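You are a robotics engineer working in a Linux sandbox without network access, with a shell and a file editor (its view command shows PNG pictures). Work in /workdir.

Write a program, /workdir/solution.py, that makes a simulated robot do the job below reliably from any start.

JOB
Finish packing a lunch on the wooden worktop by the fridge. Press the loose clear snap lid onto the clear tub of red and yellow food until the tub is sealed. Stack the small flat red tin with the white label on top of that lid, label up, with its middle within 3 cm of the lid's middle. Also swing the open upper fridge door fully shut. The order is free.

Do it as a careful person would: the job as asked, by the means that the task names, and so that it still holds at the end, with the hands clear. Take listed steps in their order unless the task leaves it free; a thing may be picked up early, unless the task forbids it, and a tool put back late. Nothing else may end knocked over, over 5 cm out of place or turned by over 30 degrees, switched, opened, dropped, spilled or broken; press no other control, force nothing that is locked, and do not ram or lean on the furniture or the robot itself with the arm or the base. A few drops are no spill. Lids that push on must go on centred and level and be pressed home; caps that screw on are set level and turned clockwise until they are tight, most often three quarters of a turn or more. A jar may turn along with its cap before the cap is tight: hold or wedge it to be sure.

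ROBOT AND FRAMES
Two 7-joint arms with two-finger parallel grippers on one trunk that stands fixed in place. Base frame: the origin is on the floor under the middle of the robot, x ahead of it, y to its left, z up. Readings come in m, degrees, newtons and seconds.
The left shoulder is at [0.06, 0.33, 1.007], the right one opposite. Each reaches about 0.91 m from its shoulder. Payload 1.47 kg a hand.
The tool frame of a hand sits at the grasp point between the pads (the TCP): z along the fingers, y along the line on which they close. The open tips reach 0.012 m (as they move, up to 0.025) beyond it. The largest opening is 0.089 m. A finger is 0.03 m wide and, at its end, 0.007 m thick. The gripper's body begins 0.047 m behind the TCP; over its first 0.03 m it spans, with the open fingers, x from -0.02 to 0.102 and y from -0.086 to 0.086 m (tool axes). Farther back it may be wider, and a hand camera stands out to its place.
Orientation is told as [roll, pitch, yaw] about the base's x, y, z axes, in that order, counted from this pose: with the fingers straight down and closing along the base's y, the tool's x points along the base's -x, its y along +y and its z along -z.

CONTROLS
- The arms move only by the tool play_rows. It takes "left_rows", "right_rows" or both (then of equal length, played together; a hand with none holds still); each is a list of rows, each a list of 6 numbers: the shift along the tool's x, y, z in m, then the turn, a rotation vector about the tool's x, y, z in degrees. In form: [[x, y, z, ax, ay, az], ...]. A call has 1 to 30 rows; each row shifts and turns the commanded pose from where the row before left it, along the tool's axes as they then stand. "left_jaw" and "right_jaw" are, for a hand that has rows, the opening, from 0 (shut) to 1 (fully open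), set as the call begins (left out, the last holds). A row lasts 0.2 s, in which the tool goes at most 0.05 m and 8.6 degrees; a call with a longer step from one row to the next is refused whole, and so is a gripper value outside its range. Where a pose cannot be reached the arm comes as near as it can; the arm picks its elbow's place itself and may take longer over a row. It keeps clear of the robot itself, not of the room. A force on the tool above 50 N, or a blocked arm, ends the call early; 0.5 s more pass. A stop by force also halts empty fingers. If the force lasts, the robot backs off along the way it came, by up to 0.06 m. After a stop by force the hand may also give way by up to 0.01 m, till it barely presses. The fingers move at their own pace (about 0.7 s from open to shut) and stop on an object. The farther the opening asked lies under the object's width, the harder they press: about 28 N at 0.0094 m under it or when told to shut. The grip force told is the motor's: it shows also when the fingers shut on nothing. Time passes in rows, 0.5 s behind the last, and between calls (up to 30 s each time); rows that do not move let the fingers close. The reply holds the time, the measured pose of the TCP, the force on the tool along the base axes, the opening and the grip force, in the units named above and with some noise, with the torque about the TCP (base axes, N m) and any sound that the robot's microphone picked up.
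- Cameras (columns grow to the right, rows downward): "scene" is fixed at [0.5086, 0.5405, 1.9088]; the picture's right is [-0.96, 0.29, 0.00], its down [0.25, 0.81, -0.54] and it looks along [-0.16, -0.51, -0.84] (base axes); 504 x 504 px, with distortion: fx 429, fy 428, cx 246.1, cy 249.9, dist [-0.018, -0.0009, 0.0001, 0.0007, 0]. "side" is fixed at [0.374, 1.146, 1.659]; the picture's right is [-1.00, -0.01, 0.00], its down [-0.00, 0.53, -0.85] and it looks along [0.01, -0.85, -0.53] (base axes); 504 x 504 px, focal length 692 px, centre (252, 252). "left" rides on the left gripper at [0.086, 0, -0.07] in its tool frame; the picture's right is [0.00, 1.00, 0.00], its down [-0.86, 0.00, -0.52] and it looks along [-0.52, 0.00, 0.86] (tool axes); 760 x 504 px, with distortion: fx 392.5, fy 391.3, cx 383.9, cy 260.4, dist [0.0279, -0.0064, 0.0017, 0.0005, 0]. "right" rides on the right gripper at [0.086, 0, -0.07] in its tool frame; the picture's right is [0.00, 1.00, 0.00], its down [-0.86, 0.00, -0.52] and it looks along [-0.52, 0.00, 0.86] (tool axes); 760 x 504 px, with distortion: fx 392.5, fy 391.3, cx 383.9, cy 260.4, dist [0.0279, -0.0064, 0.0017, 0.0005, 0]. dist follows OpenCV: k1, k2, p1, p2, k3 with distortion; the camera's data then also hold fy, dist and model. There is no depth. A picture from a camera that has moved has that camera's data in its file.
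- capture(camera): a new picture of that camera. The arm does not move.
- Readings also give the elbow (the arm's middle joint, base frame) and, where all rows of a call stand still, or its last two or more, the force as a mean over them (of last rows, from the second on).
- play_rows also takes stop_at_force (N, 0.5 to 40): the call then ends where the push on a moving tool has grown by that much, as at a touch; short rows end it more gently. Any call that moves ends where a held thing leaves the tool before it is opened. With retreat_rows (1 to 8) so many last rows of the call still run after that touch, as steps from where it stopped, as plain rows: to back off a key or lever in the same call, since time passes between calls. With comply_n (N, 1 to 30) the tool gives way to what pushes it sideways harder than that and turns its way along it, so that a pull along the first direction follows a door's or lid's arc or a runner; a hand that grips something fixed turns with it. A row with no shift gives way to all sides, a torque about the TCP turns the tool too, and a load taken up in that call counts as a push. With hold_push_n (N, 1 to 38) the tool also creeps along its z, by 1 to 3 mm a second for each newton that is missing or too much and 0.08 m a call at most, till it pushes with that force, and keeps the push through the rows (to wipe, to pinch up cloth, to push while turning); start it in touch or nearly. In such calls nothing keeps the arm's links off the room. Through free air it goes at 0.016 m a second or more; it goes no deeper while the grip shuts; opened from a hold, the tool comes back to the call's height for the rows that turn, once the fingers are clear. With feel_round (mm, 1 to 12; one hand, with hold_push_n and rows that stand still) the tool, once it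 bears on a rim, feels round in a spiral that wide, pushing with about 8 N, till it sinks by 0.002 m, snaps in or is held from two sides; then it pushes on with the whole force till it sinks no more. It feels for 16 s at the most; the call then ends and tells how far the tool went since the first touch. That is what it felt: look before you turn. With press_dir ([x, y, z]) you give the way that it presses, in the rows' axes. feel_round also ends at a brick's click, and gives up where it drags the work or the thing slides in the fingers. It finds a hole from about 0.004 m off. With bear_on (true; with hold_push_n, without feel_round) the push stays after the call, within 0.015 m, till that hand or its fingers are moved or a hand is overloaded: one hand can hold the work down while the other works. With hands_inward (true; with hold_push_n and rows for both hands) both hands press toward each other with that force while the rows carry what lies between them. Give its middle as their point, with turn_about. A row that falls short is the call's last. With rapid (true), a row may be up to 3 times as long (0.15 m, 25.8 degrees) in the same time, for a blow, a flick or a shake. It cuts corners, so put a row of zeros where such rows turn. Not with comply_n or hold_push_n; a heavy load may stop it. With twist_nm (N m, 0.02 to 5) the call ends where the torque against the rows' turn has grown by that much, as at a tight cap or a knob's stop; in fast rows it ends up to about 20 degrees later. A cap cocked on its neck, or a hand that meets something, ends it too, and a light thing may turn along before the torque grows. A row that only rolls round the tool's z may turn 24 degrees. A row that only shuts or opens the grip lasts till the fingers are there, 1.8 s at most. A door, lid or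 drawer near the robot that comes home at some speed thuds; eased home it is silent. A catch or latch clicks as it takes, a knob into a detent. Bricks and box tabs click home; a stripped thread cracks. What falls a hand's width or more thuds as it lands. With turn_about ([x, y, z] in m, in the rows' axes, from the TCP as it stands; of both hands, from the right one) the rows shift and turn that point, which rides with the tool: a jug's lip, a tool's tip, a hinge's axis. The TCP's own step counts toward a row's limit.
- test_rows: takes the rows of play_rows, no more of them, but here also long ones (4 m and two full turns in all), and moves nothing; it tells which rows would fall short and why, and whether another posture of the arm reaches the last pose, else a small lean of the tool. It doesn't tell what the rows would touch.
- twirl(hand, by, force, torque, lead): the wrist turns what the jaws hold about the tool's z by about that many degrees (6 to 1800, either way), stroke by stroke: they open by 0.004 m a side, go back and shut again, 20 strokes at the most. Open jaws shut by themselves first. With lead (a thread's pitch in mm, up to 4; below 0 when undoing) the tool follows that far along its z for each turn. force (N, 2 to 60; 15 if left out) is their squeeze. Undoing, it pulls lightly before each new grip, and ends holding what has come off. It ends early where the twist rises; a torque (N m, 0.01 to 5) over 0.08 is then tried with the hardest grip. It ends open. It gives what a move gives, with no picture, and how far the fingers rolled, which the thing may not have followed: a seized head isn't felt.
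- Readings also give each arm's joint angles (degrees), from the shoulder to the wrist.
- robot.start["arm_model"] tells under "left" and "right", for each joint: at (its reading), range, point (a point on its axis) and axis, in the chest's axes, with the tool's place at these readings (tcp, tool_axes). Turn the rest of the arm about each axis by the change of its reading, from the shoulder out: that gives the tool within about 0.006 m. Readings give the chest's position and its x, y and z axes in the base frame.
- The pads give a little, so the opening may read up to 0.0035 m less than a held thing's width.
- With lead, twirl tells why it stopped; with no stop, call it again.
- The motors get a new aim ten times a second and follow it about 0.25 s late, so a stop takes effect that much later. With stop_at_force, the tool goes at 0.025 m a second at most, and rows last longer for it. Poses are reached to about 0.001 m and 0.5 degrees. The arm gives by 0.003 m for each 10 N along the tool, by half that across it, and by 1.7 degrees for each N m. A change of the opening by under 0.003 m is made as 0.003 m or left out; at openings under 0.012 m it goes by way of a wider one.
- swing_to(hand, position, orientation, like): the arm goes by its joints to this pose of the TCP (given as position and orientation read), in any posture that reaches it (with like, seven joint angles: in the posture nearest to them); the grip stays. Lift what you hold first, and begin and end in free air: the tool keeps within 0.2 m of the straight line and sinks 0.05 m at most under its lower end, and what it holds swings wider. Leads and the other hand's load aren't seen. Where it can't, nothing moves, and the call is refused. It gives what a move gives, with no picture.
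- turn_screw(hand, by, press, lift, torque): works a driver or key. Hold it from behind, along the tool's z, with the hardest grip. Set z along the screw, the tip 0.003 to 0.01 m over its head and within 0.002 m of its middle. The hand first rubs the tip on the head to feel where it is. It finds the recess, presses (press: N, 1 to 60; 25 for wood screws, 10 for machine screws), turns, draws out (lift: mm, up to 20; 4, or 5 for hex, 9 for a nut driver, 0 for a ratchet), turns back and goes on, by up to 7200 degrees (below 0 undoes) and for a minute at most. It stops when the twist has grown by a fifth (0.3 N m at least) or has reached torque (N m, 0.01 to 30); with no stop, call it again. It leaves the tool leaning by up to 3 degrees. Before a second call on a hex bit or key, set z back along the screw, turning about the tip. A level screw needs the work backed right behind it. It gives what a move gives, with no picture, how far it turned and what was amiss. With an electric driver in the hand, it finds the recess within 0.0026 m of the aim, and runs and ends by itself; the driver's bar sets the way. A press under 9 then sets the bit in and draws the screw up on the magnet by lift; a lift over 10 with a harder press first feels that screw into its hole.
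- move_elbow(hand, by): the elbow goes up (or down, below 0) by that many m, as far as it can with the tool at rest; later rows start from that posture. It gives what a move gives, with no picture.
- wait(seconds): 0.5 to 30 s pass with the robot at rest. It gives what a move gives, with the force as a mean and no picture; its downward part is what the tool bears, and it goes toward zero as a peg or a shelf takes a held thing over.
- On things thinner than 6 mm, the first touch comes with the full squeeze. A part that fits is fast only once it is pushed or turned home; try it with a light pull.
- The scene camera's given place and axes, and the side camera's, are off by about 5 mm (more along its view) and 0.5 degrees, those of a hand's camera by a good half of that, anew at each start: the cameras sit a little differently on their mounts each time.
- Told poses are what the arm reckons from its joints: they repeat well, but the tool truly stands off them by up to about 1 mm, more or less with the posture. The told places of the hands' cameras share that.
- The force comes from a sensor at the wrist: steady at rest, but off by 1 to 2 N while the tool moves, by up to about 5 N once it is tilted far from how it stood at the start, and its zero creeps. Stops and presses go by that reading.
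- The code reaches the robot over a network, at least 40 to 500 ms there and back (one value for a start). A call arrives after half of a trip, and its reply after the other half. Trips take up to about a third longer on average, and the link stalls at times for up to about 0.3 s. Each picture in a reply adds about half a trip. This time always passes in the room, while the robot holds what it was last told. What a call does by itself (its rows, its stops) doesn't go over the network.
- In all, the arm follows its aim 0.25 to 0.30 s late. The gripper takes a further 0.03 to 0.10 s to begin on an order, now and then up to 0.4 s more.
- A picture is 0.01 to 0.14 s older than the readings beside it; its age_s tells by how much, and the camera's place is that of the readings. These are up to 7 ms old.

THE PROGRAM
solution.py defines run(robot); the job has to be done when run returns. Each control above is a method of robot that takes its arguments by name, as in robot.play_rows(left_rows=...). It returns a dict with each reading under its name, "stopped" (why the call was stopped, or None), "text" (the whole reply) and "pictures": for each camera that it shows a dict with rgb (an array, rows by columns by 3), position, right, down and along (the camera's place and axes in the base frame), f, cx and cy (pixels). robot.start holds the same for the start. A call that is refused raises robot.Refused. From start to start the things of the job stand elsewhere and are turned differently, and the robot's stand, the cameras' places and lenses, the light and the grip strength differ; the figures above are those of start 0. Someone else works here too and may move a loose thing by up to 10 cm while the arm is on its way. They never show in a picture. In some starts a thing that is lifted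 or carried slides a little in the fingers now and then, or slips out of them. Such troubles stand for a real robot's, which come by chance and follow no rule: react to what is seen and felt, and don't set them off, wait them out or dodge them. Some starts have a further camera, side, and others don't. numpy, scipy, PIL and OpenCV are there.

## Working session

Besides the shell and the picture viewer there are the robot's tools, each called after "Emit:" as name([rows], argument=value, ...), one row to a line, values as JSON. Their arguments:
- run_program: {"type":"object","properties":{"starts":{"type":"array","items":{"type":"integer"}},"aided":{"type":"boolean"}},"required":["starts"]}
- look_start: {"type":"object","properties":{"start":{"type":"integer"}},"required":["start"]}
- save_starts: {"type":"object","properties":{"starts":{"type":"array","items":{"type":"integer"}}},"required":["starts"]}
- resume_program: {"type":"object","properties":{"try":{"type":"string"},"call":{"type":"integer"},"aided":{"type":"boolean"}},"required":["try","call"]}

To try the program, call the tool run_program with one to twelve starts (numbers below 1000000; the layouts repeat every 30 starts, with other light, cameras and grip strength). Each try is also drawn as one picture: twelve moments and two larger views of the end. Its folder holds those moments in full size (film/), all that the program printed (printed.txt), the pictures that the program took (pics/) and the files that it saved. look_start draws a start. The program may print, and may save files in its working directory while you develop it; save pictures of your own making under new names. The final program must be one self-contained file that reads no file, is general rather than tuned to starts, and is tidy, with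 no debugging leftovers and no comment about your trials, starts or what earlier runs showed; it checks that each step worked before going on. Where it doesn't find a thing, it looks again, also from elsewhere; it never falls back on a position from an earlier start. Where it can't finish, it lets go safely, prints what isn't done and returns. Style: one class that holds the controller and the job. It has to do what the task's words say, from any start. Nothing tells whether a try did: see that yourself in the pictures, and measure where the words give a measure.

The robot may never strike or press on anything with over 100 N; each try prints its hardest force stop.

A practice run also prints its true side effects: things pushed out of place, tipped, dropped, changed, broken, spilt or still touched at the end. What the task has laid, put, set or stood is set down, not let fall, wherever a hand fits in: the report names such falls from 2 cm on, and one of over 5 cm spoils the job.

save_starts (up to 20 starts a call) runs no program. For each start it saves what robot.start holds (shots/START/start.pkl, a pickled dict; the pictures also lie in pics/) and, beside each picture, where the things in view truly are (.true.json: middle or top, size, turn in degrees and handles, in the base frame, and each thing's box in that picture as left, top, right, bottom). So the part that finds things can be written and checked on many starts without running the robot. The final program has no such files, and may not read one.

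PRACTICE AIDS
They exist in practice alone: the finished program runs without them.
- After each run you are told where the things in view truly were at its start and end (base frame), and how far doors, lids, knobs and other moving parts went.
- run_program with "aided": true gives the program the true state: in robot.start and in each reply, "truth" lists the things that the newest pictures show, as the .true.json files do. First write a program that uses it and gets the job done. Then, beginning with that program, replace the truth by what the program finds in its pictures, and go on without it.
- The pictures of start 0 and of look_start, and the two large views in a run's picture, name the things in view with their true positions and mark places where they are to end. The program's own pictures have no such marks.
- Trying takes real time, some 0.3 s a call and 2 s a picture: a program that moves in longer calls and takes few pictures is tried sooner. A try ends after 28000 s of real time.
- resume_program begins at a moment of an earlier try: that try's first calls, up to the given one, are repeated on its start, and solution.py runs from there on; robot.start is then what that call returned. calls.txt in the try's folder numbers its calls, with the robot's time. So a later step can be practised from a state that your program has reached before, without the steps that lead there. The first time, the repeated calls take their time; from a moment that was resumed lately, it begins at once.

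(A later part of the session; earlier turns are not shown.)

View /tmp/m.png

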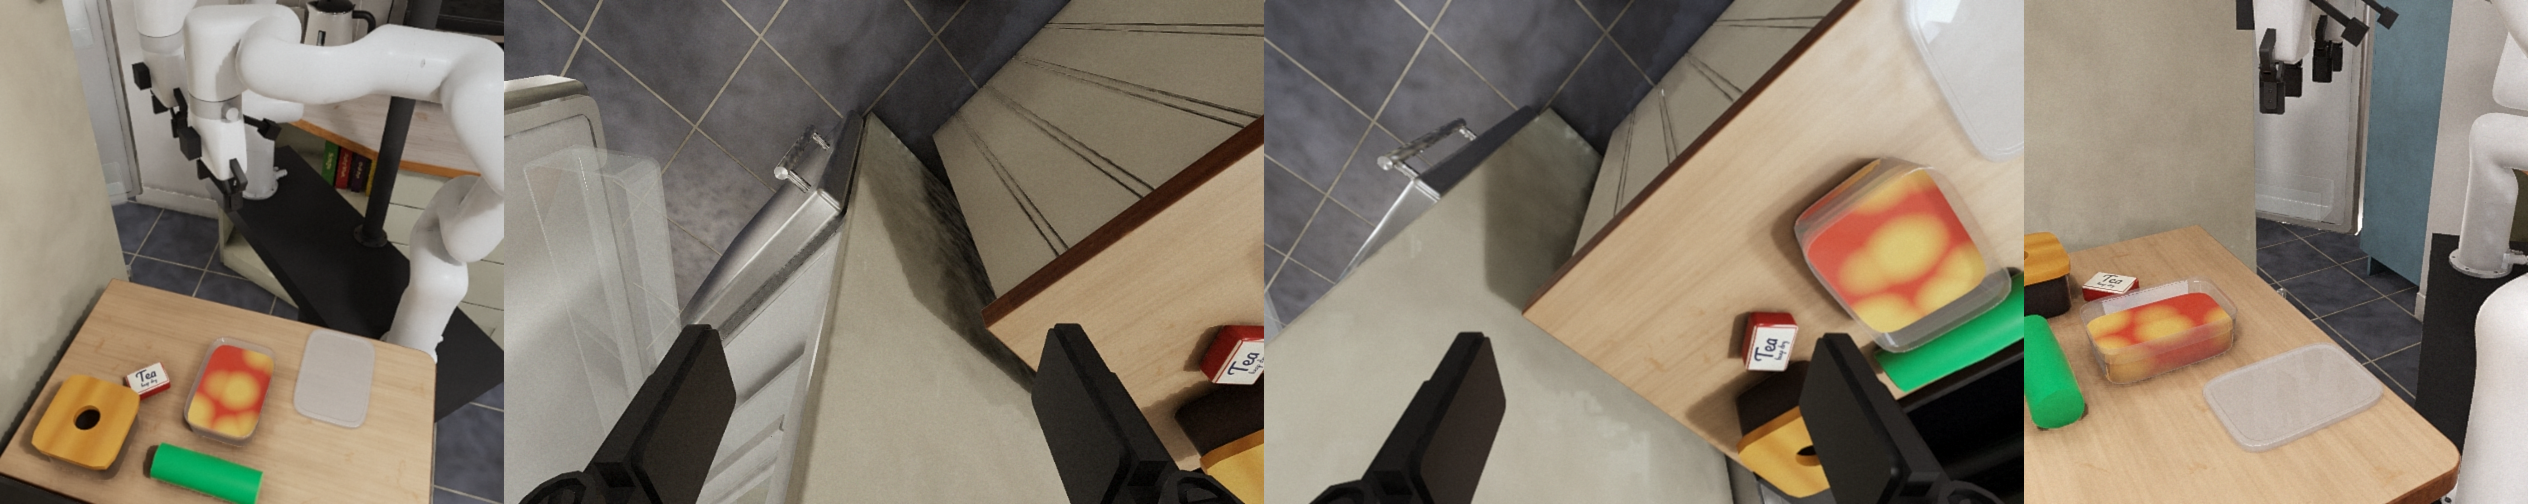

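```bash
cd /workdir && wc -l src/*.py && cat src/a_head.py src/b_arm.py
```

```text
  212 src/a_head.py
  289 src/b_arm.py
   70 src/c_cam.py
  191 src/d_see.py
  195 src/e_look.py
  320 src/f_lid.py
  136 src/g_tin.py
 1413 total
"""Seal the food tub, stack the tin on it and shut the upper fridge door.

The lid is wider than the jaws, so both hands squeeze it between their
fingertips and lay it on the tub; one fingertip then rubs it into its seat
and presses it home.
Lengths are in metres and angles in degrees; poses are 4 x 4 matrices.
"""
import itertools

import cv2
import numpy as np
from scipy.ndimage import map_coordinates
from scipy.optimize import least_squares
from scipy.spatial.transform import Rotation

HANDS = ("left", "right")
UP = np.array([0.0, 0.0, 1.0])
DOWN = np.diag([1.0, -1.0, -1.0])
CAMERA_MOUNT = np.array([0.086, 0.0, -0.07])
OPENING = 0.089
COLUMN_SPHERES, FINGER_SPHERES = 6, 14    # the first and the last of those that cover an arm
ELBOW_UP = np.array([0.0, 10.0, 0.0, 90.0, 0.0, 80.0, 0.0])
TUCKED = (-33, 0, 95, 0, 118)             # the five middle joints, with the hand close to the shoulder
# The joint angles at which a route may turn a corner; beyond them, the robot may choose another posture.
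CORNER_RANGE = (-150, -42, -45, 25, -70, 20, -160), (150, 80, 45, 150, 70, 140, 160)

# Length, width and height of the things.
SIZE = {
    "lid": (0.180, 0.124, 0.0094),
    "tub": (0.171, 0.118, 0.053),
    "tin": (0.066, 0.046, 0.026),
    "roll": (0.160, 0.050, 0.045),
    "caddy": (0.128, 0.128, 0.074),
}

# What the cameras look for: half length and half width of an outline, its
# corner radius, its level above the thing's foot, and the mix of log red,
# green and blue that is greater inside it than around it.
WARM, PALE, GREEN, BLUE, WOOD = (1, 0, -1), (-1, 0, 1), (-1, 1, 0), (0, 0, 1), (1.5, 0, -1)
OUTLINE = {
    "worktop": (0.2063, 0.3232, 0.03, -0.0007, WOOD),
    "lid": (0.0899, 0.0620, 0.03, 0.008, PALE),
    "tub": (0.0807, 0.0554, 0.025, 0.030, WARM),      # the food's surface
    "tin": (0.0293, 0.0206, 0.005, 0.025, BLUE),      # the label
    "roll": (0.080, 0.026, 0.008, 0.024, GREEN),
    "caddy": (0.064, 0.064, 0.025, 0.072, WARM),      # its lid
}
# Seeking an outline: the grid's cell, the mix of colours and the least score that counts.
SEARCH = {
    "worktop": (0.006, WOOD, 0.15),
    "lid": (0.003, (-0.8, 0, 1), 0.25),
    "tub": (0.003, WARM, 0.3),
    "tin": (0.001, BLUE, 0.2),
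    "roll": (0.003, GREEN, 0.5),
    "caddy": (0.003, WARM, 0.25),
}
LEAST_SCORE = {name: score for name, (_, _, score) in SEARCH.items()}
# Sets of views over the worktop: the spot looked at, the camera's side and its slant.
SURVEY_VIEWS = [
    [(-0.035, -0.01, 180, 22), (-0.035, -0.01, 270, 16), (-0.035, -0.01, 0, 4)],
    [(-0.05, 0.15, 180, 12), (-0.05, 0.12, 0, 0), (-0.05, -0.15, 150, 20), (-0.05, -0.12, 60, 10)],
]

# The furniture's spans in the worktop's frame: origin in the middle of its
# top, x from the front edge toward the hob, y away from the fridge.
WORKTOP_HEIGHT = 0.9
WORKTOP = ((-0.207, 0.207), (-0.324, 0.324), (-0.9, 0.0))
FURNITURE = [
    ((-0.41, 0.4), (-1.07, -0.394), (-0.9, 1.0)),      # fridge
    ((0.20, 0.7), (-0.4, 0.6), (-0.9, 0.14)),          # hob and grill
    ((-1.7, -0.955), (-0.59, 1.2), (-0.9, 0.02)),      # counter behind the robot
    ((-1.7, -1.055), (-0.59, 1.2), (0.0, 1.3)),        # what stands on it and hangs over it
]
HINGE = (-0.387, -1.0025)
AJAR = 16                 # up to this angle, the door is not told from a shut one by sight
DOOR_VIEWS = [(55, 0.75, 55), (62, 0.85, 42)]     # the camera's side, distance and slant
# The door in its own frame: x from the hinge to the free edge, y outward.
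DOOR_WIDTH, DOOR_FACE, DOOR_BOTTOM = 0.582, 0.02, -0.212
DOOR = [
    ((0.0, DOOR_WIDTH), (-0.05, DOOR_FACE), (DOOR_BOTTOM, 0.95)),
    ((0.03, 0.55), (-0.16, -0.05), (DOOR_BOTTOM, 0.95)),     # shelves
    ((0.528, 0.558), (DOOR_FACE, 0.088), (-0.15, 0.2)),      # handle
]

# Holding the lid: the left hand is a fork with two contacts, the right one is shut.
LID_JAWS = {"left": 0.045, "right": 0.0}
LID_SIDE = {"left": 1, "right": -1}
LID_WAYS = {  # the wrist's lean along and across the squeeze, and the camera's side
    "left": list(itertools.product(((0, 0), (6, 0)), (0, 180))),
    "right": list(itertools.product(itertools.product((-3, -11, -19), (-35, -22, -10, 0, 10, 22, 35)), (90, 270))),
}
SEAT_HEIGHT = 0.0488      # of the lid's lower edge, lying loose on the tub
CARRY_HEIGHT = 0.085
SQUEEZE, PRESS = 11.0, 47.0
GIVE = 0.0004             # of an arm, per newton
TWIST_GIVE = 2.0          # of a wrist, per newton metre
NEARBY = sorted(itertools.product(np.arange(-0.16, 0.17, 0.02), repeat=2), key=np.linalg.norm)
TIN_PLAY = 0.012          # how much wider than the tin the jaws open


def shift(x=0.0, y=0.0, z=0.0):
    pose = np.eye(4)
    pose[:3, 3] = x, y, z
    return pose


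def turn(axis, degrees):
    pose = np.eye(4)
    pose[:3, :3] = Rotation.from_euler(axis, degrees, degrees=True).as_matrix()
    return pose


def flat(x, y, z, yaw):
    return shift(x, y, z) @ turn("z", yaw)


def yaw_of(pose):
    return np.degrees(np.arctan2(pose[..., 1, 0], pose[..., 0, 0]))


def heading(degrees):
    return np.array([np.cos(np.radians(degrees)), np.sin(np.radians(degrees))])


def wrap(degrees, period=360.0):
    return (degrees + period / 2) % period - period / 2


def apply(pose, points):
    return np.asarray(points) @ pose[:3, :3].T + pose[:3, 3]


def tool_pose(numbers):
    """Poses from (x, y, z, the wrist's lean toward x and y, the camera's side)."""
    numbers = np.asarray(numbers, float)
    rows = numbers.reshape(-1, 6)
    lean = Rotation.from_rotvec(np.c_[-rows[:, 4], rows[:, 3], 0 * rows[:, 3]], degrees=True)
    roll = Rotation.from_rotvec(np.outer(rows[:, 5], UP), degrees=True)
    poses = np.tile(np.eye(4), (len(rows), 1, 1))
    poses[:, :3, :3] = (lean * roll).as_matrix() @ DOWN
    poses[:, :3, 3] = rows[:, :3]
    return poses.reshape(numbers.shape[:-1] + (4, 4))


def tool_numbers(pose):
    """The inverse of tool_pose, for one pose."""
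    wrist = -pose[:3, 2]
    side = np.hypot(*wrist[:2])
    lean = wrist[:2] / max(side, 1e-9) * np.degrees(np.arctan2(side, wrist[2]))
    upright = np.linalg.inv(tool_pose([0, 0, 0, *lean, 0]) @ turn("x", 180)) @ pose
    return np.r_[pose[:3, 3], lean, yaw_of(upright)]


def step_between(a, b):
    """The row (shift and rotation vector in a's axes) that leads from a to b."""
    change = np.linalg.inv(a) @ b
    return np.r_[change[:3, 3], Rotation.from_matrix(change[:3, :3]).as_rotvec(degrees=True)]


def stepped(pose, row):
    change = shift(*row[:3])
    change[:3, :3] = Rotation.from_rotvec(row[3:], degrees=True).as_matrix()
    return pose @ change


def block(frame, spans):
    """A box as (pose of its middle, half sizes) from its spans in a frame."""
    spans = np.array(spans, float)
    return frame @ shift(*spans.mean(1)), np.ptp(spans, axis=1) / 2


def tip_reach(opening):
    """How far the fingertips stand beyond the TCP."""
    return float(np.interp(opening, [0, 0.03, 0.0535, 0.07, 0.08, 0.089],
                           [0.0246, 0.0246, 0.0225, 0.0192, 0.016, 0.012]))


def fingertips(opening):
    """Points that fill the fingers' ends, in the tool's frame."""
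    tip, half = tip_reach(opening), opening / 2 + 0.007
    return np.mgrid[-0.015:0.015:21j, -half:half:5j, tip - 0.012:tip:9j].reshape(3, -1).T


def raised(pose):
    """A thing's pose when it is lifted straight up for carrying."""
    return shift(z=WORKTOP_HEIGHT + CARRY_HEIGHT - pose[2, 3]) @ pose


def is_level(pose):
    return pose[2, 2] > 0.99


def is_high(lid):
    """Whether a pose of the lid is on or over the tub rather than on the worktop."""
    return lid[2, 3] > WORKTOP_HEIGHT + SEAT_HEIGHT / 2


def best_of(pairs):
    """Of pairs of something and its score, the one that scores highest."""
    return max(pairs, key=lambda pair: pair[1])


def between(a, b, count):
    """Level poses from a (left out) to b, turning the shorter way."""
    return [flat(*(a[:3, 3] + share * (b[:3, 3] - a[:3, 3])), yaw_of(a) + share * wrap(yaw_of(b) - yaw_of(a)))
            for share in np.arange(1, count + 1) / count]


class Setback(Exception):
    """A step went wrong; it can be tried again after a fresh look."""


class LunchPacker:
    def __init__(self, robot):
        self.robot = robot
        self.state = dict(robot.start)
        self.heard = ""
        self.random = np.random.default_rng(0)
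        self.arms = {hand: self.arm_model(hand) for hand in HANDS}
        self.mount = {camera: np.zeros(6) for camera in HANDS + ("scene",)}
        self.worktop = None
        self.door_angle = None
        self.things = {}
        self.doubted = {}
        self.surveyed = False
        self.lid_handled = False

    # ------------------------------------------------------------ the arms

    def arm_model(self, hand):
        """Joint axes at the start, and spheres that cover each link."""
        told = self.state["arm_model"][hand]
        chest = shift(*self.state["chest position"])
        chest[:3, :3] = np.array(self.state["chest axes"]).T
        point = apply(chest, told["point"])
        axis = np.array(told["axis"]) @ chest[:3, :3].T
        axis /= np.linalg.norm(axis, axis=1, keepdims=True)
        tool = shift(*told["tcp"])
        tool[:3, :3] = np.array(told["tool_axes"]).T
        tool = chest @ tool
        fore = axis[4] * np.sign(axis[4] @ (point[4] - point[3]))
        upper = point[2] - point[1]
        capsules = [  # link, both ends, radius, number of spheres
            (0, point[0] - 0.25 * UP, point[0], 0.068, 4),
            (1, point[1] - 0.04 * axis[1], point[1] + 0.07 * axis[1], 0.075, 2),
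            (2, point[1] + 0.25 * upper + 0.04 * axis[1], point[1] + 0.5 * upper, 0.062, 2),
            (3, point[1] + 0.7 * upper, point[3], 0.06, 2),
            (4, point[3] - 0.06 * axis[3], point[4] - 0.25 * fore - 0.02 * axis[3], 0.058, 3),
            (5, point[4] - 0.21 * fore, point[4] - 0.16 * fore, 0.052, 2),
            (5, point[4] - 0.1 * fore + 0.03 * axis[5], point[4] + 0.065 * axis[5], 0.048, 3),
            (6, point[4], apply(tool, [0, 0, -0.247]), 0.052, 2),
            (7, apply(tool, [0, 0, -0.2]), apply(tool, [0, 0, -0.12]), 0.044, 3),
        ]
        spheres = [(link, *centre, radius + 0.012) for link, a, b, radius, count in capsules
                   for centre in np.linspace(a, b, count)]
        for *centre, radius in [(0, 0.025, -0.085, 0.033), (0, -0.025, -0.085, 0.033),
                                (0.086, 0, -0.078, 0.025), (0.055, 0, -0.11, 0.018),
                                (-0.05, 0.022, -0.115, 0.027), (-0.05, -0.022, -0.115, 0.027)]:
            spheres.append((7, *apply(tool, centre), radius + 0.005))
        spheres = np.array(spheres)
        return dict(at=np.array(told["at"], float), limits=np.array(told["range"], float),
                    point=point, axis=axis, tool=tool, link=spheres[:, 0].astype(int),
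                    centre=spheres[:, 1:4], radius=spheres[:, 4])

    def links(self, hand, joints):
        """How each link has moved since the start: N x 8 poses for N postures."""
        arm = self.arms[hand]
        angles = np.radians(joints - arm["at"])
        own = np.tile(np.eye(4), angles.shape + (1, 1))
        spin = Rotation.from_rotvec((angles[..., None] * arm["axis"]).reshape(-1, 3))
        own[..., :3, :3] = spin.as_matrix().reshape(angles.shape + (3, 3))
        own[..., :3, 3] = arm["point"] - np.einsum("njab,jb->nja", own[..., :3, :3], arm["point"])
        moved = [np.broadcast_to(np.eye(4), (len(joints), 4, 4))]
        for joint in range(7):
            moved.append(moved[-1] @ own[:, joint])
        return np.stack(moved, 1)

    def follow(self, hand, joints, paths):
        """Postures along N x K poses, and which of the N paths the arm can follow."""
        arm = self.arms[hand]
        joints = np.broadcast_to(joints, (len(paths), 7))
        low, high = arm["limits"].T
        postures, able = [], np.ones(len(paths), bool)
        for goal in paths.transpose(1, 0, 2, 3):
            for _ in range(4):
                moved = self.links(hand, joints)
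                tool = moved[:, 7] @ arm["tool"]
                spin = Rotation.from_matrix(goal[:, :3, :3] @ tool[:, :3, :3].transpose(0, 2, 1))
                error = np.c_[goal[:, :3, 3] - tool[:, :3, 3], 0.3 * spin.as_rotvec()]
                axis = np.einsum("njab,jb->nja", moved[:, :7, :3, :3], arm["axis"])
                point = np.einsum("njab,jb->nja", moved[:, :7, :3, :3], arm["point"]) + moved[:, :7, :3, 3]
                lever = np.concatenate([np.cross(axis, tool[:, None, :3, 3] - point), 0.3 * axis], 2)
                change = np.degrees(lever @ np.linalg.solve(
                    lever.transpose(0, 2, 1) @ lever + 1e-4 * np.eye(6), error[..., None]))[..., 0]
                change /= np.maximum(1, np.abs(change).max(1, keepdims=True) / 20)
                joints = np.clip(joints + change, low, high)
            able &= np.linalg.norm(error, axis=1) < 0.002
            able &= np.minimum(joints - low, high - joints).min(1) > 3
            able &= np.linalg.norm(point[:, 4] - point[:, 1], axis=1) < 0.632
            postures.append(joints)
        return np.stack(postures, 1), able

    def postures(self, hand, paths):
        """As follow, but beginning in the elbow-up posture at each path's first pose."""
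        arm = self.arms[hand]
        first = paths[:, 0]
        joints = np.tile(ELBOW_UP, (len(paths), 1))
        start = (self.links(hand, joints)[:, 7] @ arm["tool"])[:, :2, 3] - arm["point"][0, :2]
        end = (first @ shift(z=-0.3))[:, :2, 3] - arm["point"][0, :2]
        swing = np.degrees(np.arctan2(end[:, 1], end[:, 0]) - np.arctan2(start[:, 1], start[:, 0]))
        joints[:, 0] += wrap(swing) * np.sign(arm["axis"][0, 2])
        tool = self.links(hand, joints)[:, 7] @ arm["tool"]
        lead = np.array([tool_pose(np.r_[tool_numbers(goal)[:5], tool_numbers(now)[5]]) for goal, now in zip(first, tool)])
        joints = self.follow(hand, joints, np.repeat(lead[:, None], 3, 1))[0][:, -1]
        roll = yaw_of(np.linalg.inv(lead) @ first) * np.sign(arm["axis"][6] @ arm["tool"][:3, 2])
        joints[:, 6] = wrap(joints[:, 6] + roll)
        return self.follow(hand, joints, paths)

    def body(self, hand, postures, opening):
        """Spheres (x, y, z, radius) that cover the arm, its fingers last."""
        arm = self.arms[hand]
        moved = self.links(hand, postures.reshape(-1, 7))
        half, tip = opening / 2, tip_reach(opening)
        fingers = np.array([(x, side * (half + out), z, radius) for side in (-1, 1) for x, out, z, radius in [
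            (0, 0.014, tip - 0.072, 0.026), (0, 0.008, tip - 0.043, 0.019),
            (-0.008, 0.004, tip - 0.022, 0.01), (0.008, 0.004, tip - 0.022, 0.01),
            (-0.01, 0.003, tip - 0.005, 0.007), (0, 0.003, tip - 0.005, 0.007),
            (0.01, 0.003, tip - 0.005, 0.007)]])
        link = np.r_[arm["link"], [7] * len(fingers)]
        centre = np.r_[arm["centre"], apply(arm["tool"], fingers[:, :3])]
        moved = moved[:, link]
        centre = np.einsum("nsab,sb->nsa", moved[..., :3, :3], centre) + moved[..., :3, 3]
        radius = np.broadcast_to(np.r_[arm["radius"], fingers[:, 3]], centre.shape[:2])
        return np.dstack([centre, radius]).reshape(postures.shape[:-1] + (-1, 4))

    def body_now(self, hand):
        return self.body(hand, self.joints(hand), self.state[hand + "_opening"])

    def door_frame(self, angle):
        """The door's frame; its y axis points out of the outer face."""
        return self.worktop @ flat(*HINGE, 0, 90 + angle)

    def obstacles(self, without=(), only=None):
        boxes = [("furniture", block(self.worktop, spans)) for spans in FURNITURE]
        boxes.append(("worktop", block(self.worktop, WORKTOP)))
        if self.door_angle is not None:
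            boxes += [("door", block(self.door_frame(self.door_angle), spans)) for spans in DOOR]
        boxes += [(name, (pose @ shift(z=SIZE[name][2] / 2), np.array(SIZE[name]) / 2))
                  for name, pose in self.things.items()]
        return [box for name, box in boxes if name not in without and only in (None, name)]

    @staticmethod
    def room_gap(body, boxes, first=COLUMN_SPHERES):
        """The least distance between the boxes and a body's spheres, by default from its upper arm on."""
        body = body[..., first:, :]
        gap = np.full(body.shape[:-1], np.inf)
        for pose, half in boxes:
            out = np.abs((body[..., :3] - pose[:3, 3]) @ pose[:3, :3]) - half
            gap = np.minimum(gap, np.linalg.norm(np.maximum(out, 0), axis=-1) + np.minimum(out.max(-1), 0))
        return (gap - body[..., 3]).min(-1)

    @staticmethod
    def body_gap(a, b):
        """The least distance between two bodies."""
        square = ((a[..., :, None, :3] ** 2).sum(-1) + (b[..., None, :, :3] ** 2).sum(-1)
                  - 2 * a[..., :3] @ np.swapaxes(b[..., :3], -1, -2))
        return (np.sqrt(np.maximum(square, 0)) - a[..., :, None, 3] - b[..., None, :, 3]).min((-1, -2))

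    def own_gap(self, hand, body):
        """The least distance from a hand to its own arm's column and upper arm."""
        link = self.arms[hand]["link"]
        return self.body_gap(body[..., :np.sum(link <= 2), :], body[..., np.sum(link <= 5):, :])

    # -------------------------------------------------------------- moving

    def pose(self, hand):
        pose = shift(*self.state[hand + "_position"])
        spin = Rotation.from_euler("xyz", self.state[hand + "_orientation"], degrees=True)
        pose[:3, :3] = spin.as_matrix() @ np.diag([-1.0, 1.0, -1.0])
        return pose

    def joints(self, hand):
        return np.array(self.state[hand + "_joint angles"], float)

    def force(self, hand):
        return np.array(self.state[hand + "_contact_force"], float)

    def call(self, control, **arguments):
        """Runs a control, keeps its readings and tells why it stopped, if it did."""
        reply = getattr(self.robot, control)(**arguments)
        self.state.update(reply)
        self.heard += str(reply.get("heard") or "")
        return reply["stopped"]

    def move(self, paths, stride=0.04, jaws=None, rest=1, **options):
        """Takes each hand through its list of poses, the hands keeping step."""
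        last = {hand: self.pose(hand) for hand in paths}
        rows = {hand: [] for hand in paths}
        for goals in zip(*paths.values()):
            steps = [step_between(last[hand], goal) for hand, goal in zip(paths, goals)]
            count = max(max(np.linalg.norm(step[:3]) / stride, np.linalg.norm(step[3:]) / 8) for step in steps)
            count = max(1, int(np.ceil(count)))
            for hand, step in zip(paths, steps):
                way = [stepped(last[hand], step * k / count) for k in range(count + 1)]
                rows[hand] += [step_between(a, b).tolist() for a, b in zip(way, way[1:])]
                last[hand] = way[-1]
        for hand in paths:
            rows[hand] += [[0.0] * 6] * rest
        options.update({hand + "_jaw": float(opening / OPENING) for hand, opening in (jaws or {}).items()})
        for first in range(0, len(rows[hand]), 30):
            stopped = self.call("play_rows", **options,
                                **{hand + "_rows": rows[hand][first:first + 30] for hand in paths})
            if stopped:
                return stopped
        return None

    def set_jaw(self, hand, opening):
        if abs(self.state[hand + "_opening"] - opening) > 0.002:
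            self.move({hand: [self.pose(hand)]}, jaws={hand: opening}, rest=4)

    def lower(self, hand, free, further):
        """Lowers a hand through free air and then on until it touches; tells whether it did."""
        if free:
            self.move({hand: [shift(z=-free) @ self.pose(hand)]}, stride=0.015)
        return bool(self.move({hand: [shift(z=-further) @ self.pose(hand)]}, stride=0.004, stop_at_force=3))

    def find_route(self, hand, goal):
        """Postures that lead to the posture `goal`, clear of the room and the other arm; or None.

        Two corners are varied at random, about the best so far and about the tucked-in arm.
        What the arm is close to at either end of the way, it may pass closely near that end alone.
        """
        other, boxes = self.body_now(HANDS[hand == "left"]), self.obstacles()
        opening = self.state[hand + "_opening"]

        def gaps(body):
            return np.stack([self.room_gap(body, [box]) for box in boxes]
                            + [self.body_gap(body, other) + 0.015, self.own_gap(hand, body) + 0.02], -1)

        best, best_merit, clear = np.linspace(self.joints(hand), goal, 4), -np.inf, False
        ends = self.body(hand, best[[0, -1]], opening)
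        tucked = np.c_[best[[0, -1], 0] + best[[0, -1], 2], [TUCKED] * 2, best[1:3, 6]]
        for spread in (0, 10, 25, 25, 10, 40, 25, 10, 5):
            corners = np.repeat(best[None], 100 if spread else 1, 0)
            if spread:
                corners[70:, 1:3] = tucked
                noise = self.random.normal(0, spread, (100, 2, 7)) * [1, 1, 0.3, 1, 0.5, 1, 1]
                corners[:, 1:3] = np.clip(corners[:, 1:3] + noise, *CORNER_RANGE)
            ways = np.linspace(corners[:, :-1], corners[:, 1:], 14, axis=2).reshape(len(corners), -1, 7)
            body = self.body(hand, ways, opening)
            away = np.linalg.norm(body[:, :, None, :, :3] - ends[..., :3], axis=-1).max(-1, keepdims=True)
            gap, wanted = gaps(body), np.minimum((gaps(ends) - 0.002 + 0.08 * away).min(2), 0.03)
            lack = np.maximum(wanted - gap, 0).max((1, 2))
            length = np.linalg.norm(np.diff(corners, axis=1), axis=2).sum(1)
            merit = np.minimum(gap.min(2), 0.03).mean(1) - lack - 3e-5 * length
            k = merit.argmax()
            if merit[k] > best_merit:
                best, best_merit, clear = corners[k], merit[k], np.all(gap[k] >= np.minimum(wanted[k], 0.003))
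                if lack[k] == 0:
                    break
        return None if not clear else best[1:] if spread else [goal]

    def swing(self, hand, joints):
        """Goes to a posture nearby; tells why the arm stopped, if it did."""
        pose = self.links(hand, joints[None])[0, 7] @ self.arms[hand]["tool"]
        spin = Rotation.from_matrix(pose[:3, :3] @ np.diag([-1.0, 1.0, -1.0]))
        return self.call("swing_to", hand=hand, position=pose[:3, 3].tolist(), like=joints.tolist(),
                         orientation=spin.as_euler("xyz", degrees=True).tolist())

    def take_route(self, hand, route):
        """Goes along straight lines in joint space, in moderate pieces; tells whether the arm kept to them."""
        way = [self.joints(hand)]
        for corner in route:
            pieces = int(np.abs((corner - way[-1]) * [1, 1, 1, 1, 1, 1, 0.5]).max() // 50) + 1
            way.extend(np.linspace(way[-1], corner, pieces + 1)[1:])
        for before, joints in zip(way, way[1:]):
            if np.abs(self.body(hand, before, 0) - self.body(hand, self.joints(hand), 0)).max() > 0.025:
                return False
            try:
                stopped = self.swing(hand, joints)
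            except self.robot.Refused:
                return False
            if stopped:
                self.swing(hand, before)
                raise Setback(f"the {hand} arm met something on its way")
        return True

    def travel(self, hand, *goals):
        """Goes through free air to the first of the poses that can be reached; tells whether it did."""
        postures, able = self.postures(hand, np.array(goals)[:, None])
        for goal in postures[able, 0]:
            body = self.body(hand, goal, self.state[hand + "_opening"])
            if self.room_gap(body, self.obstacles()) < 0 or self.own_gap(hand, body) < -0.015:
                continue
            for _ in range(3):
                route = self.find_route(hand, goal)
                if route is None:
                    break
                if self.take_route(hand, route):
                    return True
        return False
```

```bash
cd /workdir && cat src/c_cam.py src/d_see.py
```

```text
    # ------------------------------------------------------------- cameras

    def camera_pose(self, picture, mount=None):
        """Where a picture was taken from, with the camera's mount corrected."""
        pose = shift(*picture["position"])
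        pose[:3, :3] = np.array([picture["right"], picture["down"], picture["along"]]).T
        return stepped(pose, self.mount[picture["camera"]] if mount is None else mount)

    @staticmethod
    def lens(picture):
        matrix = np.array([[picture["f"], 0, picture["cx"]],
                           [0, picture.get("fy", picture["f"]), picture["cy"]], [0, 0, 1.0]])
        return matrix, np.array(picture.get("dist", [0] * 5), float)

    def project(self, picture, points):
        """The pixels (column, row) of points; far outside for those out of view."""
        local = apply(np.linalg.inv(self.camera_pose(picture)), points)
        x, y = np.moveaxis(local[..., :2] / np.maximum(local[..., 2:], 1e-3), -1, 0)
        matrix, (k1, k2, p1, p2, k3) = self.lens(picture)
        square = np.minimum(x * x + y * y, 3.0)
        radial = 1 + square * (k1 + square * (k2 + square * k3))
        bent = np.stack([x * radial + 2 * p1 * x * y + p2 * (square + 2 * x * x),
                         y * radial + 2 * p2 * x * y + p1 * (square + 2 * y * y)], -1)
        pixels = bent * np.diag(matrix)[:2] + matrix[:2, 2]
        pixels[local[..., 2] < 0.01] = -1e4
        return np.clip(pixels, -1e4, 1e4)

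    def sample(self, picture, layer, points):
        """A layer's values where points appear; NaN where they are hidden."""
        where = np.moveaxis(self.project(picture, points), -1, 0)[::-1]
        values = map_coordinates(layer, where, order=1)
        return np.where(map_coordinates(picture["clear"], where, order=0) > 0, values, np.nan)

    def prepare(self, camera, picture):
        """Adds to a picture where the robot hides the view, and its log colours."""
        picture = dict(picture, camera=camera)
        clear = np.zeros(picture["rgb"].shape[:2], np.uint8)
        clear[3:-3, 3:-3] = 1
        inverse = np.linalg.inv(self.camera_pose(picture))
        for hand in HANDS:
            body = self.body_now(hand)
            if hand == camera:
                body = np.r_[body[:np.sum(self.arms[hand]["link"] <= 4)], body[-FINGER_SPHERES:]]
            if self.state[hand + "_grasp_force"] > 10 and self.state[hand + "_opening"] > 0.02:
                body = np.r_[body, [[*apply(self.pose(hand), [0, 0, 0.006]), 0.04]]]     # what it holds
            for (column, row), depth, radius in zip(self.project(picture, body[:, :3]),
                                                    apply(inverse, body[:, :3])[:, 2], body[:, 3]):
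                if depth > 0.03:
                    cv2.circle(clear, (int(column), int(row)), int(picture["f"] * radius / depth) + 3, 0, -1)
        picture["clear"] = clear
        picture["log"] = np.log(cv2.GaussianBlur(picture["rgb"].astype(np.float32), (0, 0), 0.7) + 10)
        return picture

    def capture(self, camera):
        return self.prepare(camera, self.robot.capture(camera=camera)["pictures"][camera])

    def glance(self, *hands):
        """Pictures from the scene camera and from these hands, as they stand."""
        return [self.capture(camera) for camera in ("scene", *hands)]

    def viewpoint(self, spot, side, distance, slant):
        """The tool pose whose camera stands on one side of a spot and looks at it.

        `slant` is the angle of the line of sight from the vertical; the spot
        appears above the picture's middle, clear of the fingers.
        """
        pose = tool_pose([0, 0, 0, *((slant - 24) * heading(side)), side])
        sight = np.r_[np.sin(np.radians(slant)) * heading(side), np.cos(np.radians(slant))]
        return shift(*(spot + distance * sight - pose[:3, :3] @ CAMERA_MOUNT)) @ pose

    # -------------------------------------------------------------- seeing

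    @staticmethod
    def layer(picture, mix):
        if mix not in picture:
            picture[mix] = picture["log"] @ np.array(mix, np.float32)
        return picture[mix]

    def over_worktop(self, points):
        return (np.abs(apply(np.linalg.inv(self.worktop), points)[..., :2]) < OUTLINE["worktop"][:2]).all(-1)

    def sight_lines(self, picture, points, radius):
        """Spheres along the line of sight to each point, from the worktop up to the tallest thing's top."""
        eye = self.camera_pose(picture)[:3, 3]
        rays, levels = points - eye, WORKTOP_HEIGHT + np.linspace(0, SIZE["caddy"][2], 16)
        return np.insert(eye + rays[:, None] * ((levels - eye[2]) / rays[:, 2:])[..., None], 3, radius, axis=2)

    def beside_wood(self, picture):
        """A picture's log colours, counted from those of the bare worktop."""
        if "wood" not in picture:
            spots = apply(self.worktop, np.mgrid[-0.19:0.19:39j, -0.3:0.3:61j, 0:0:1j].reshape(3, -1).T)
            spots = spots[self.room_gap(self.sight_lines(picture, spots, 0.015), self.obstacles(without=("worktop",)), 0) > 0]
            colours = np.stack([self.sample(picture, picture["log"][..., k], spots) for k in range(3)], 1)
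            colours = colours[np.nan_to_num(colours[:, 0], nan=np.inf) < np.log(255)]
            picture["wood"] = np.median(colours if len(colours) > 20 else picture["log"].reshape(-1, 3), axis=0)
        return picture["log"] - picture["wood"]

    def marker(self, name, picture):
        """The pixels whose colour tells a thing from the others, and the share it has of them."""
        if name == "worktop":
            colour = picture["log"] - np.median(picture["log"], axis=(0, 1))
            return (colour @ WARM > -0.2) & (colour[..., 0] > -0.3), 0.5
        colour = self.beside_wood(picture)
        light, warm, red = colour.mean(2), colour @ WARM, -(colour @ GREEN)
        if name == "tin":
            paper = cv2.morphologyEx(light, cv2.MORPH_CLOSE, np.ones((9, 9), np.uint8))
            return (paper - light > 0.3) & (paper > -0.6) & (warm < -0.15) & (np.abs(red) < 0.3), 0.06
        return {"lid": ((warm < -0.08) & (light > -0.8) & (red > -0.4), 0.7),
                "tub": ((red > 0.45) & (colour[..., 0] > -0.8), 0.15),
                "roll": (red < -0.5, 0.7),
                "caddy": ((warm > 0.25) & (red < 0.3), 0.7)}[name]

    @staticmethod
    def grid(name, reach, cell):
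        """Points at an outline's level that hold it wherever it is within reach."""
        count = int((np.hypot(*OUTLINE[name][:2]) + reach) / cell) + 6
        span = np.arange(-count, count + 1) * cell
        return np.stack(np.meshgrid(span, span, [OUTLINE[name][3]]), -1)[:, :, 0]

    def top_view(self, pictures, layers, grid):
        """The mean of the pictures' layers on a grid; zero where none of them shows it."""
        values = np.array([self.sample(picture, layer.astype(np.float32), grid)
                           for picture, layer in zip(pictures, layers)])
        return np.nansum(values, 0) / np.maximum(np.isfinite(values).sum(0), 1)

    def slopes(self, pictures, mix, grid):
        """Which way a mix of colours rises on a grid (faint slopes count little), and what is in view."""
        total = np.zeros(grid.shape, np.float32)
        for picture in pictures:
            values = self.sample(picture, self.layer(picture, mix), grid)
            slope = np.stack(np.gradient(cv2.GaussianBlur(values, (3, 3), 0)), -1)
            seen = np.isfinite(slope).all(-1, keepdims=True)
            slope = np.where(seen, slope, 0)
            size = np.linalg.norm(slope, axis=-1, keepdims=True)
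            total += np.dstack([slope * size / (size ** 2 + 0.02 ** 2), seen])
        return total / np.maximum(total[..., 2:], 1)

    def food_shift(self, pictures):
        """The least shift of the tub that accounts for the bright food that pictures show beside the lid."""
        cell, tub = 0.005, self.things["tub"]
        grid = self.grid("tub", 0.1, cell).reshape(-1, 3) + tub[:3, 3]
        sights = []
        for picture in pictures:
            colour = self.beside_wood(picture)
            red, yellow = colour @ (1, -1, 0), colour @ (0, 1, -1)
            food = ((red - 0.3 * yellow > 0.32) | (yellow - np.abs(red) > 0.23)) & (colour[..., 0] > -0.8)
            spots = grid[map_coordinates(food, self.project(picture, grid).T[::-1], order=0)]
            sights.append(self.sight_lines(picture, spots, 0.006))
        sights = np.concatenate(sights)
        sights = sights[(self.room_gap(sights, self.obstacles(only="worktop"), 0) < 0)
                        & (self.room_gap(sights, self.obstacles(without=("worktop", "lid", "tub")), 0) > 0.005)]
        length, width, _, level, _ = OUTLINE["tub"]
        spans = (-length, length), (-width, width), (0, level)
        shifts = np.mgrid[-0.1:0.1:21j, -0.1:0.1:21j].reshape(2, -1).T
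        stray = [np.sum(self.room_gap(sights, [block(shift(*offset) @ tub, spans)], 0) > 0) for offset in shifts]
        return shifts[np.argmin(np.multiply(stray, cell ** 2) + 0.0075 * np.linalg.norm(shifts, axis=1))]

    @staticmethod
    def best_match(name, slopes, grid, weight):
        """Slides an outline over a map of colour slopes: its best pose and score.

        The map's third layer tells what was in view; a missing edge counts against it there.
        """
        length, width, corner, level, _ = OUTLINE[name]
        cell = grid[0, 1, 0] - grid[0, 0, 0]
        inset = 0.0012 * (name == "tin")    # its rim may show as a mere line, whose outer side must not count
        rim = int(np.hypot(length, width) / cell) + 5
        near = np.stack(np.meshgrid(*[np.arange(-rim, rim + 1) * cell] * 2), -1)
        weight = weight[rim:-rim, rim:-rim]
        best = (None, -1.0)
        for yaw in np.arange(0, 180, np.degrees(1.5 / rim)):
            out = np.abs(near @ turn("z", yaw)[:2, :2]) - [length - corner, width - corner] + inset
            distance = np.linalg.norm(np.maximum(out, 0), axis=-1) + np.minimum(out.max(-1), 0) - corner
            template = np.stack(np.gradient(np.tanh(-distance / cell)), -1)
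            size = np.linalg.norm(template, axis=-1)
            template = np.dstack([template, -0.25 * size]) / (0.75 * size.sum())
            scores = cv2.matchTemplate(slopes, template.astype(np.float32), cv2.TM_CCORR)
            _, score, _, (column, row) = cv2.minMaxLoc(scores * weight)
            if score > best[1]:
                best = (flat(*(grid[row + rim, column + rim] - level * UP), yaw), score)
        return best

    def search(self, name, pictures, middle, reach, trust=0.0, tilt=np.eye(4)):
        """The pose near `middle` at which a thing fits best, and how well (up to 1).

        `trust` is how much an outline counts where the thing's own colours are not seen in it.
        """
        cell, mix, _ = SEARCH[name]
        plane, grid = shift(*middle) @ tilt, self.grid(name, reach, cell)
        points = apply(plane, grid)
        marks, shares = zip(*[self.marker(name, picture) for picture in pictures])
        across = int(OUTLINE[name][1] / cell) * 2 - 1
        weight = np.clip(cv2.blur(self.top_view(pictures, marks, points), (across, across)) / shares[0], trust, 1)
        if name != "worktop":
            weight *= self.over_worktop(points)
        pose, score = self.best_match(name, self.slopes(pictures, mix, points), grid, weight)
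        return plane @ pose, score

    def edges(self, name, pose, picture, reach):
        """Rays to where an outline's straight sides appear, with their normals and places on it."""
        length, width, corner, level, mix = OUTLINE[name]
        along = np.linspace(-1, 1, 25)
        points = np.concatenate([np.c_[0 * along + side * length, along * (width - corner)] for side in (-1, 1)]
                                + [np.c_[along * (length - corner), 0 * along + side * width] for side in (-1, 1)])
        normals = np.repeat([[-1.0, 0, 0], [1, 0, 0], [0, -1, 0], [0, 1, 0]], len(along), 0)
        points = np.c_[points, np.full(len(points), level)]
        eye = apply(np.linalg.inv(pose), self.camera_pose(picture)[:3, 3]) - points
        offsets = np.arange(-reach, reach, 0.0004)
        lines = apply(pose, points[:, None] + offsets[:, None] * normals[:, None])
        fall = -np.gradient(self.sample(picture, self.layer(picture, mix), lines), axis=1)
        usable = np.isfinite(fall).all(1) & (eye[:, 2] > 0.03)
        if name in ("tub", "worktop"):  # not where the wall or the side is seen, too
            usable &= (eye * normals).sum(1) < 0.05 * eye[:, 2]
        fall = np.nan_to_num(fall)
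        peak = fall.argmax(1)
        weight = np.maximum(fall - 0.5 * fall.max(1, keepdims=True), 0)
        weight *= np.abs(np.arange(len(offsets)) - peak[:, None]) <= 5
        usable &= (fall.max(1) > 0.008) & (peak > 1) & (peak < len(offsets) - 2)
        found = points + (weight @ offsets / np.maximum(weight.sum(1), 1e-9))[:, None] * normals
        rays = apply(np.linalg.inv(self.camera_pose(picture)) @ pose, found[usable])
        return rays, normals[usable], points[usable]

    def refine(self, poses, pictures, calibrate=None):
        """Fits the outlines of several things to the pictures, and one camera's mount with them.

        Returns their poses and, for each, the share of its outline that was confirmed.
        """
        names, poses = list(poses), dict(poses)
        for reach in (0.012, 0.006, 0.0035):
            found = [(k, picture, *self.edges(name, poses[name], picture, reach))
                     for k, name in enumerate(names) for picture in pictures]

            def misfits(values):
                moves = values[6:].reshape(-1, 4)
                inverse = [np.linalg.inv(poses[name] @ flat(x, y, 0, yaw)) for name, (x, y, yaw, _) in zip(names, moves)]
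                eyes = {id(picture): self.camera_pose(picture, values[:6] if picture["camera"] == calibrate else None)
                        for picture in pictures}
                gaps = []
                for k, picture, rays, normals, points in found:
                    eye = inverse[k] @ eyes[id(picture)]
                    sight = rays @ eye[:3, :3].T
                    hits = eye[:3, 3] + sight * ((points[:, 2] - eye[2, 3]) / sight[:, 2])[:, None]
                    gaps.append(((hits - points) * normals).sum(1) - moves[k, 3])
                return gaps

            def residuals(values):
                gaps = np.concatenate(misfits(values)) / (reach / 7)
                prior = np.r_[[0.003] * 3, [0.35] * 3, [0.02, 0.02, 10, 0.0003] * len(names)]
                return np.r_[0.4 * np.sign(gaps) * np.sqrt(np.log1p(gaps ** 2)), values / prior]

            first = np.r_[self.mount.get(calibrate, np.zeros(6)), np.zeros(4 * len(names))]
            values = least_squares(residuals, first, x_scale="jac", max_nfev=15).x
            gaps = misfits(values)
            for name, (x, y, yaw, _) in zip(names, values[6:].reshape(-1, 4)):
                poses[name] = poses[name] @ flat(x, y, 0, yaw)
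            if calibrate:
                self.mount[calibrate] = values[:6]
        confirmed = {name: set() for name in names}
        for (k, _, _, _, points), gap in zip(found, gaps):
            confirmed[names[k]] |= {tuple(point[:2]) for point in points[np.abs(gap) < 0.0012]}
        return poses, {name: len(points) / 100 for name, points in confirmed.items()}
```

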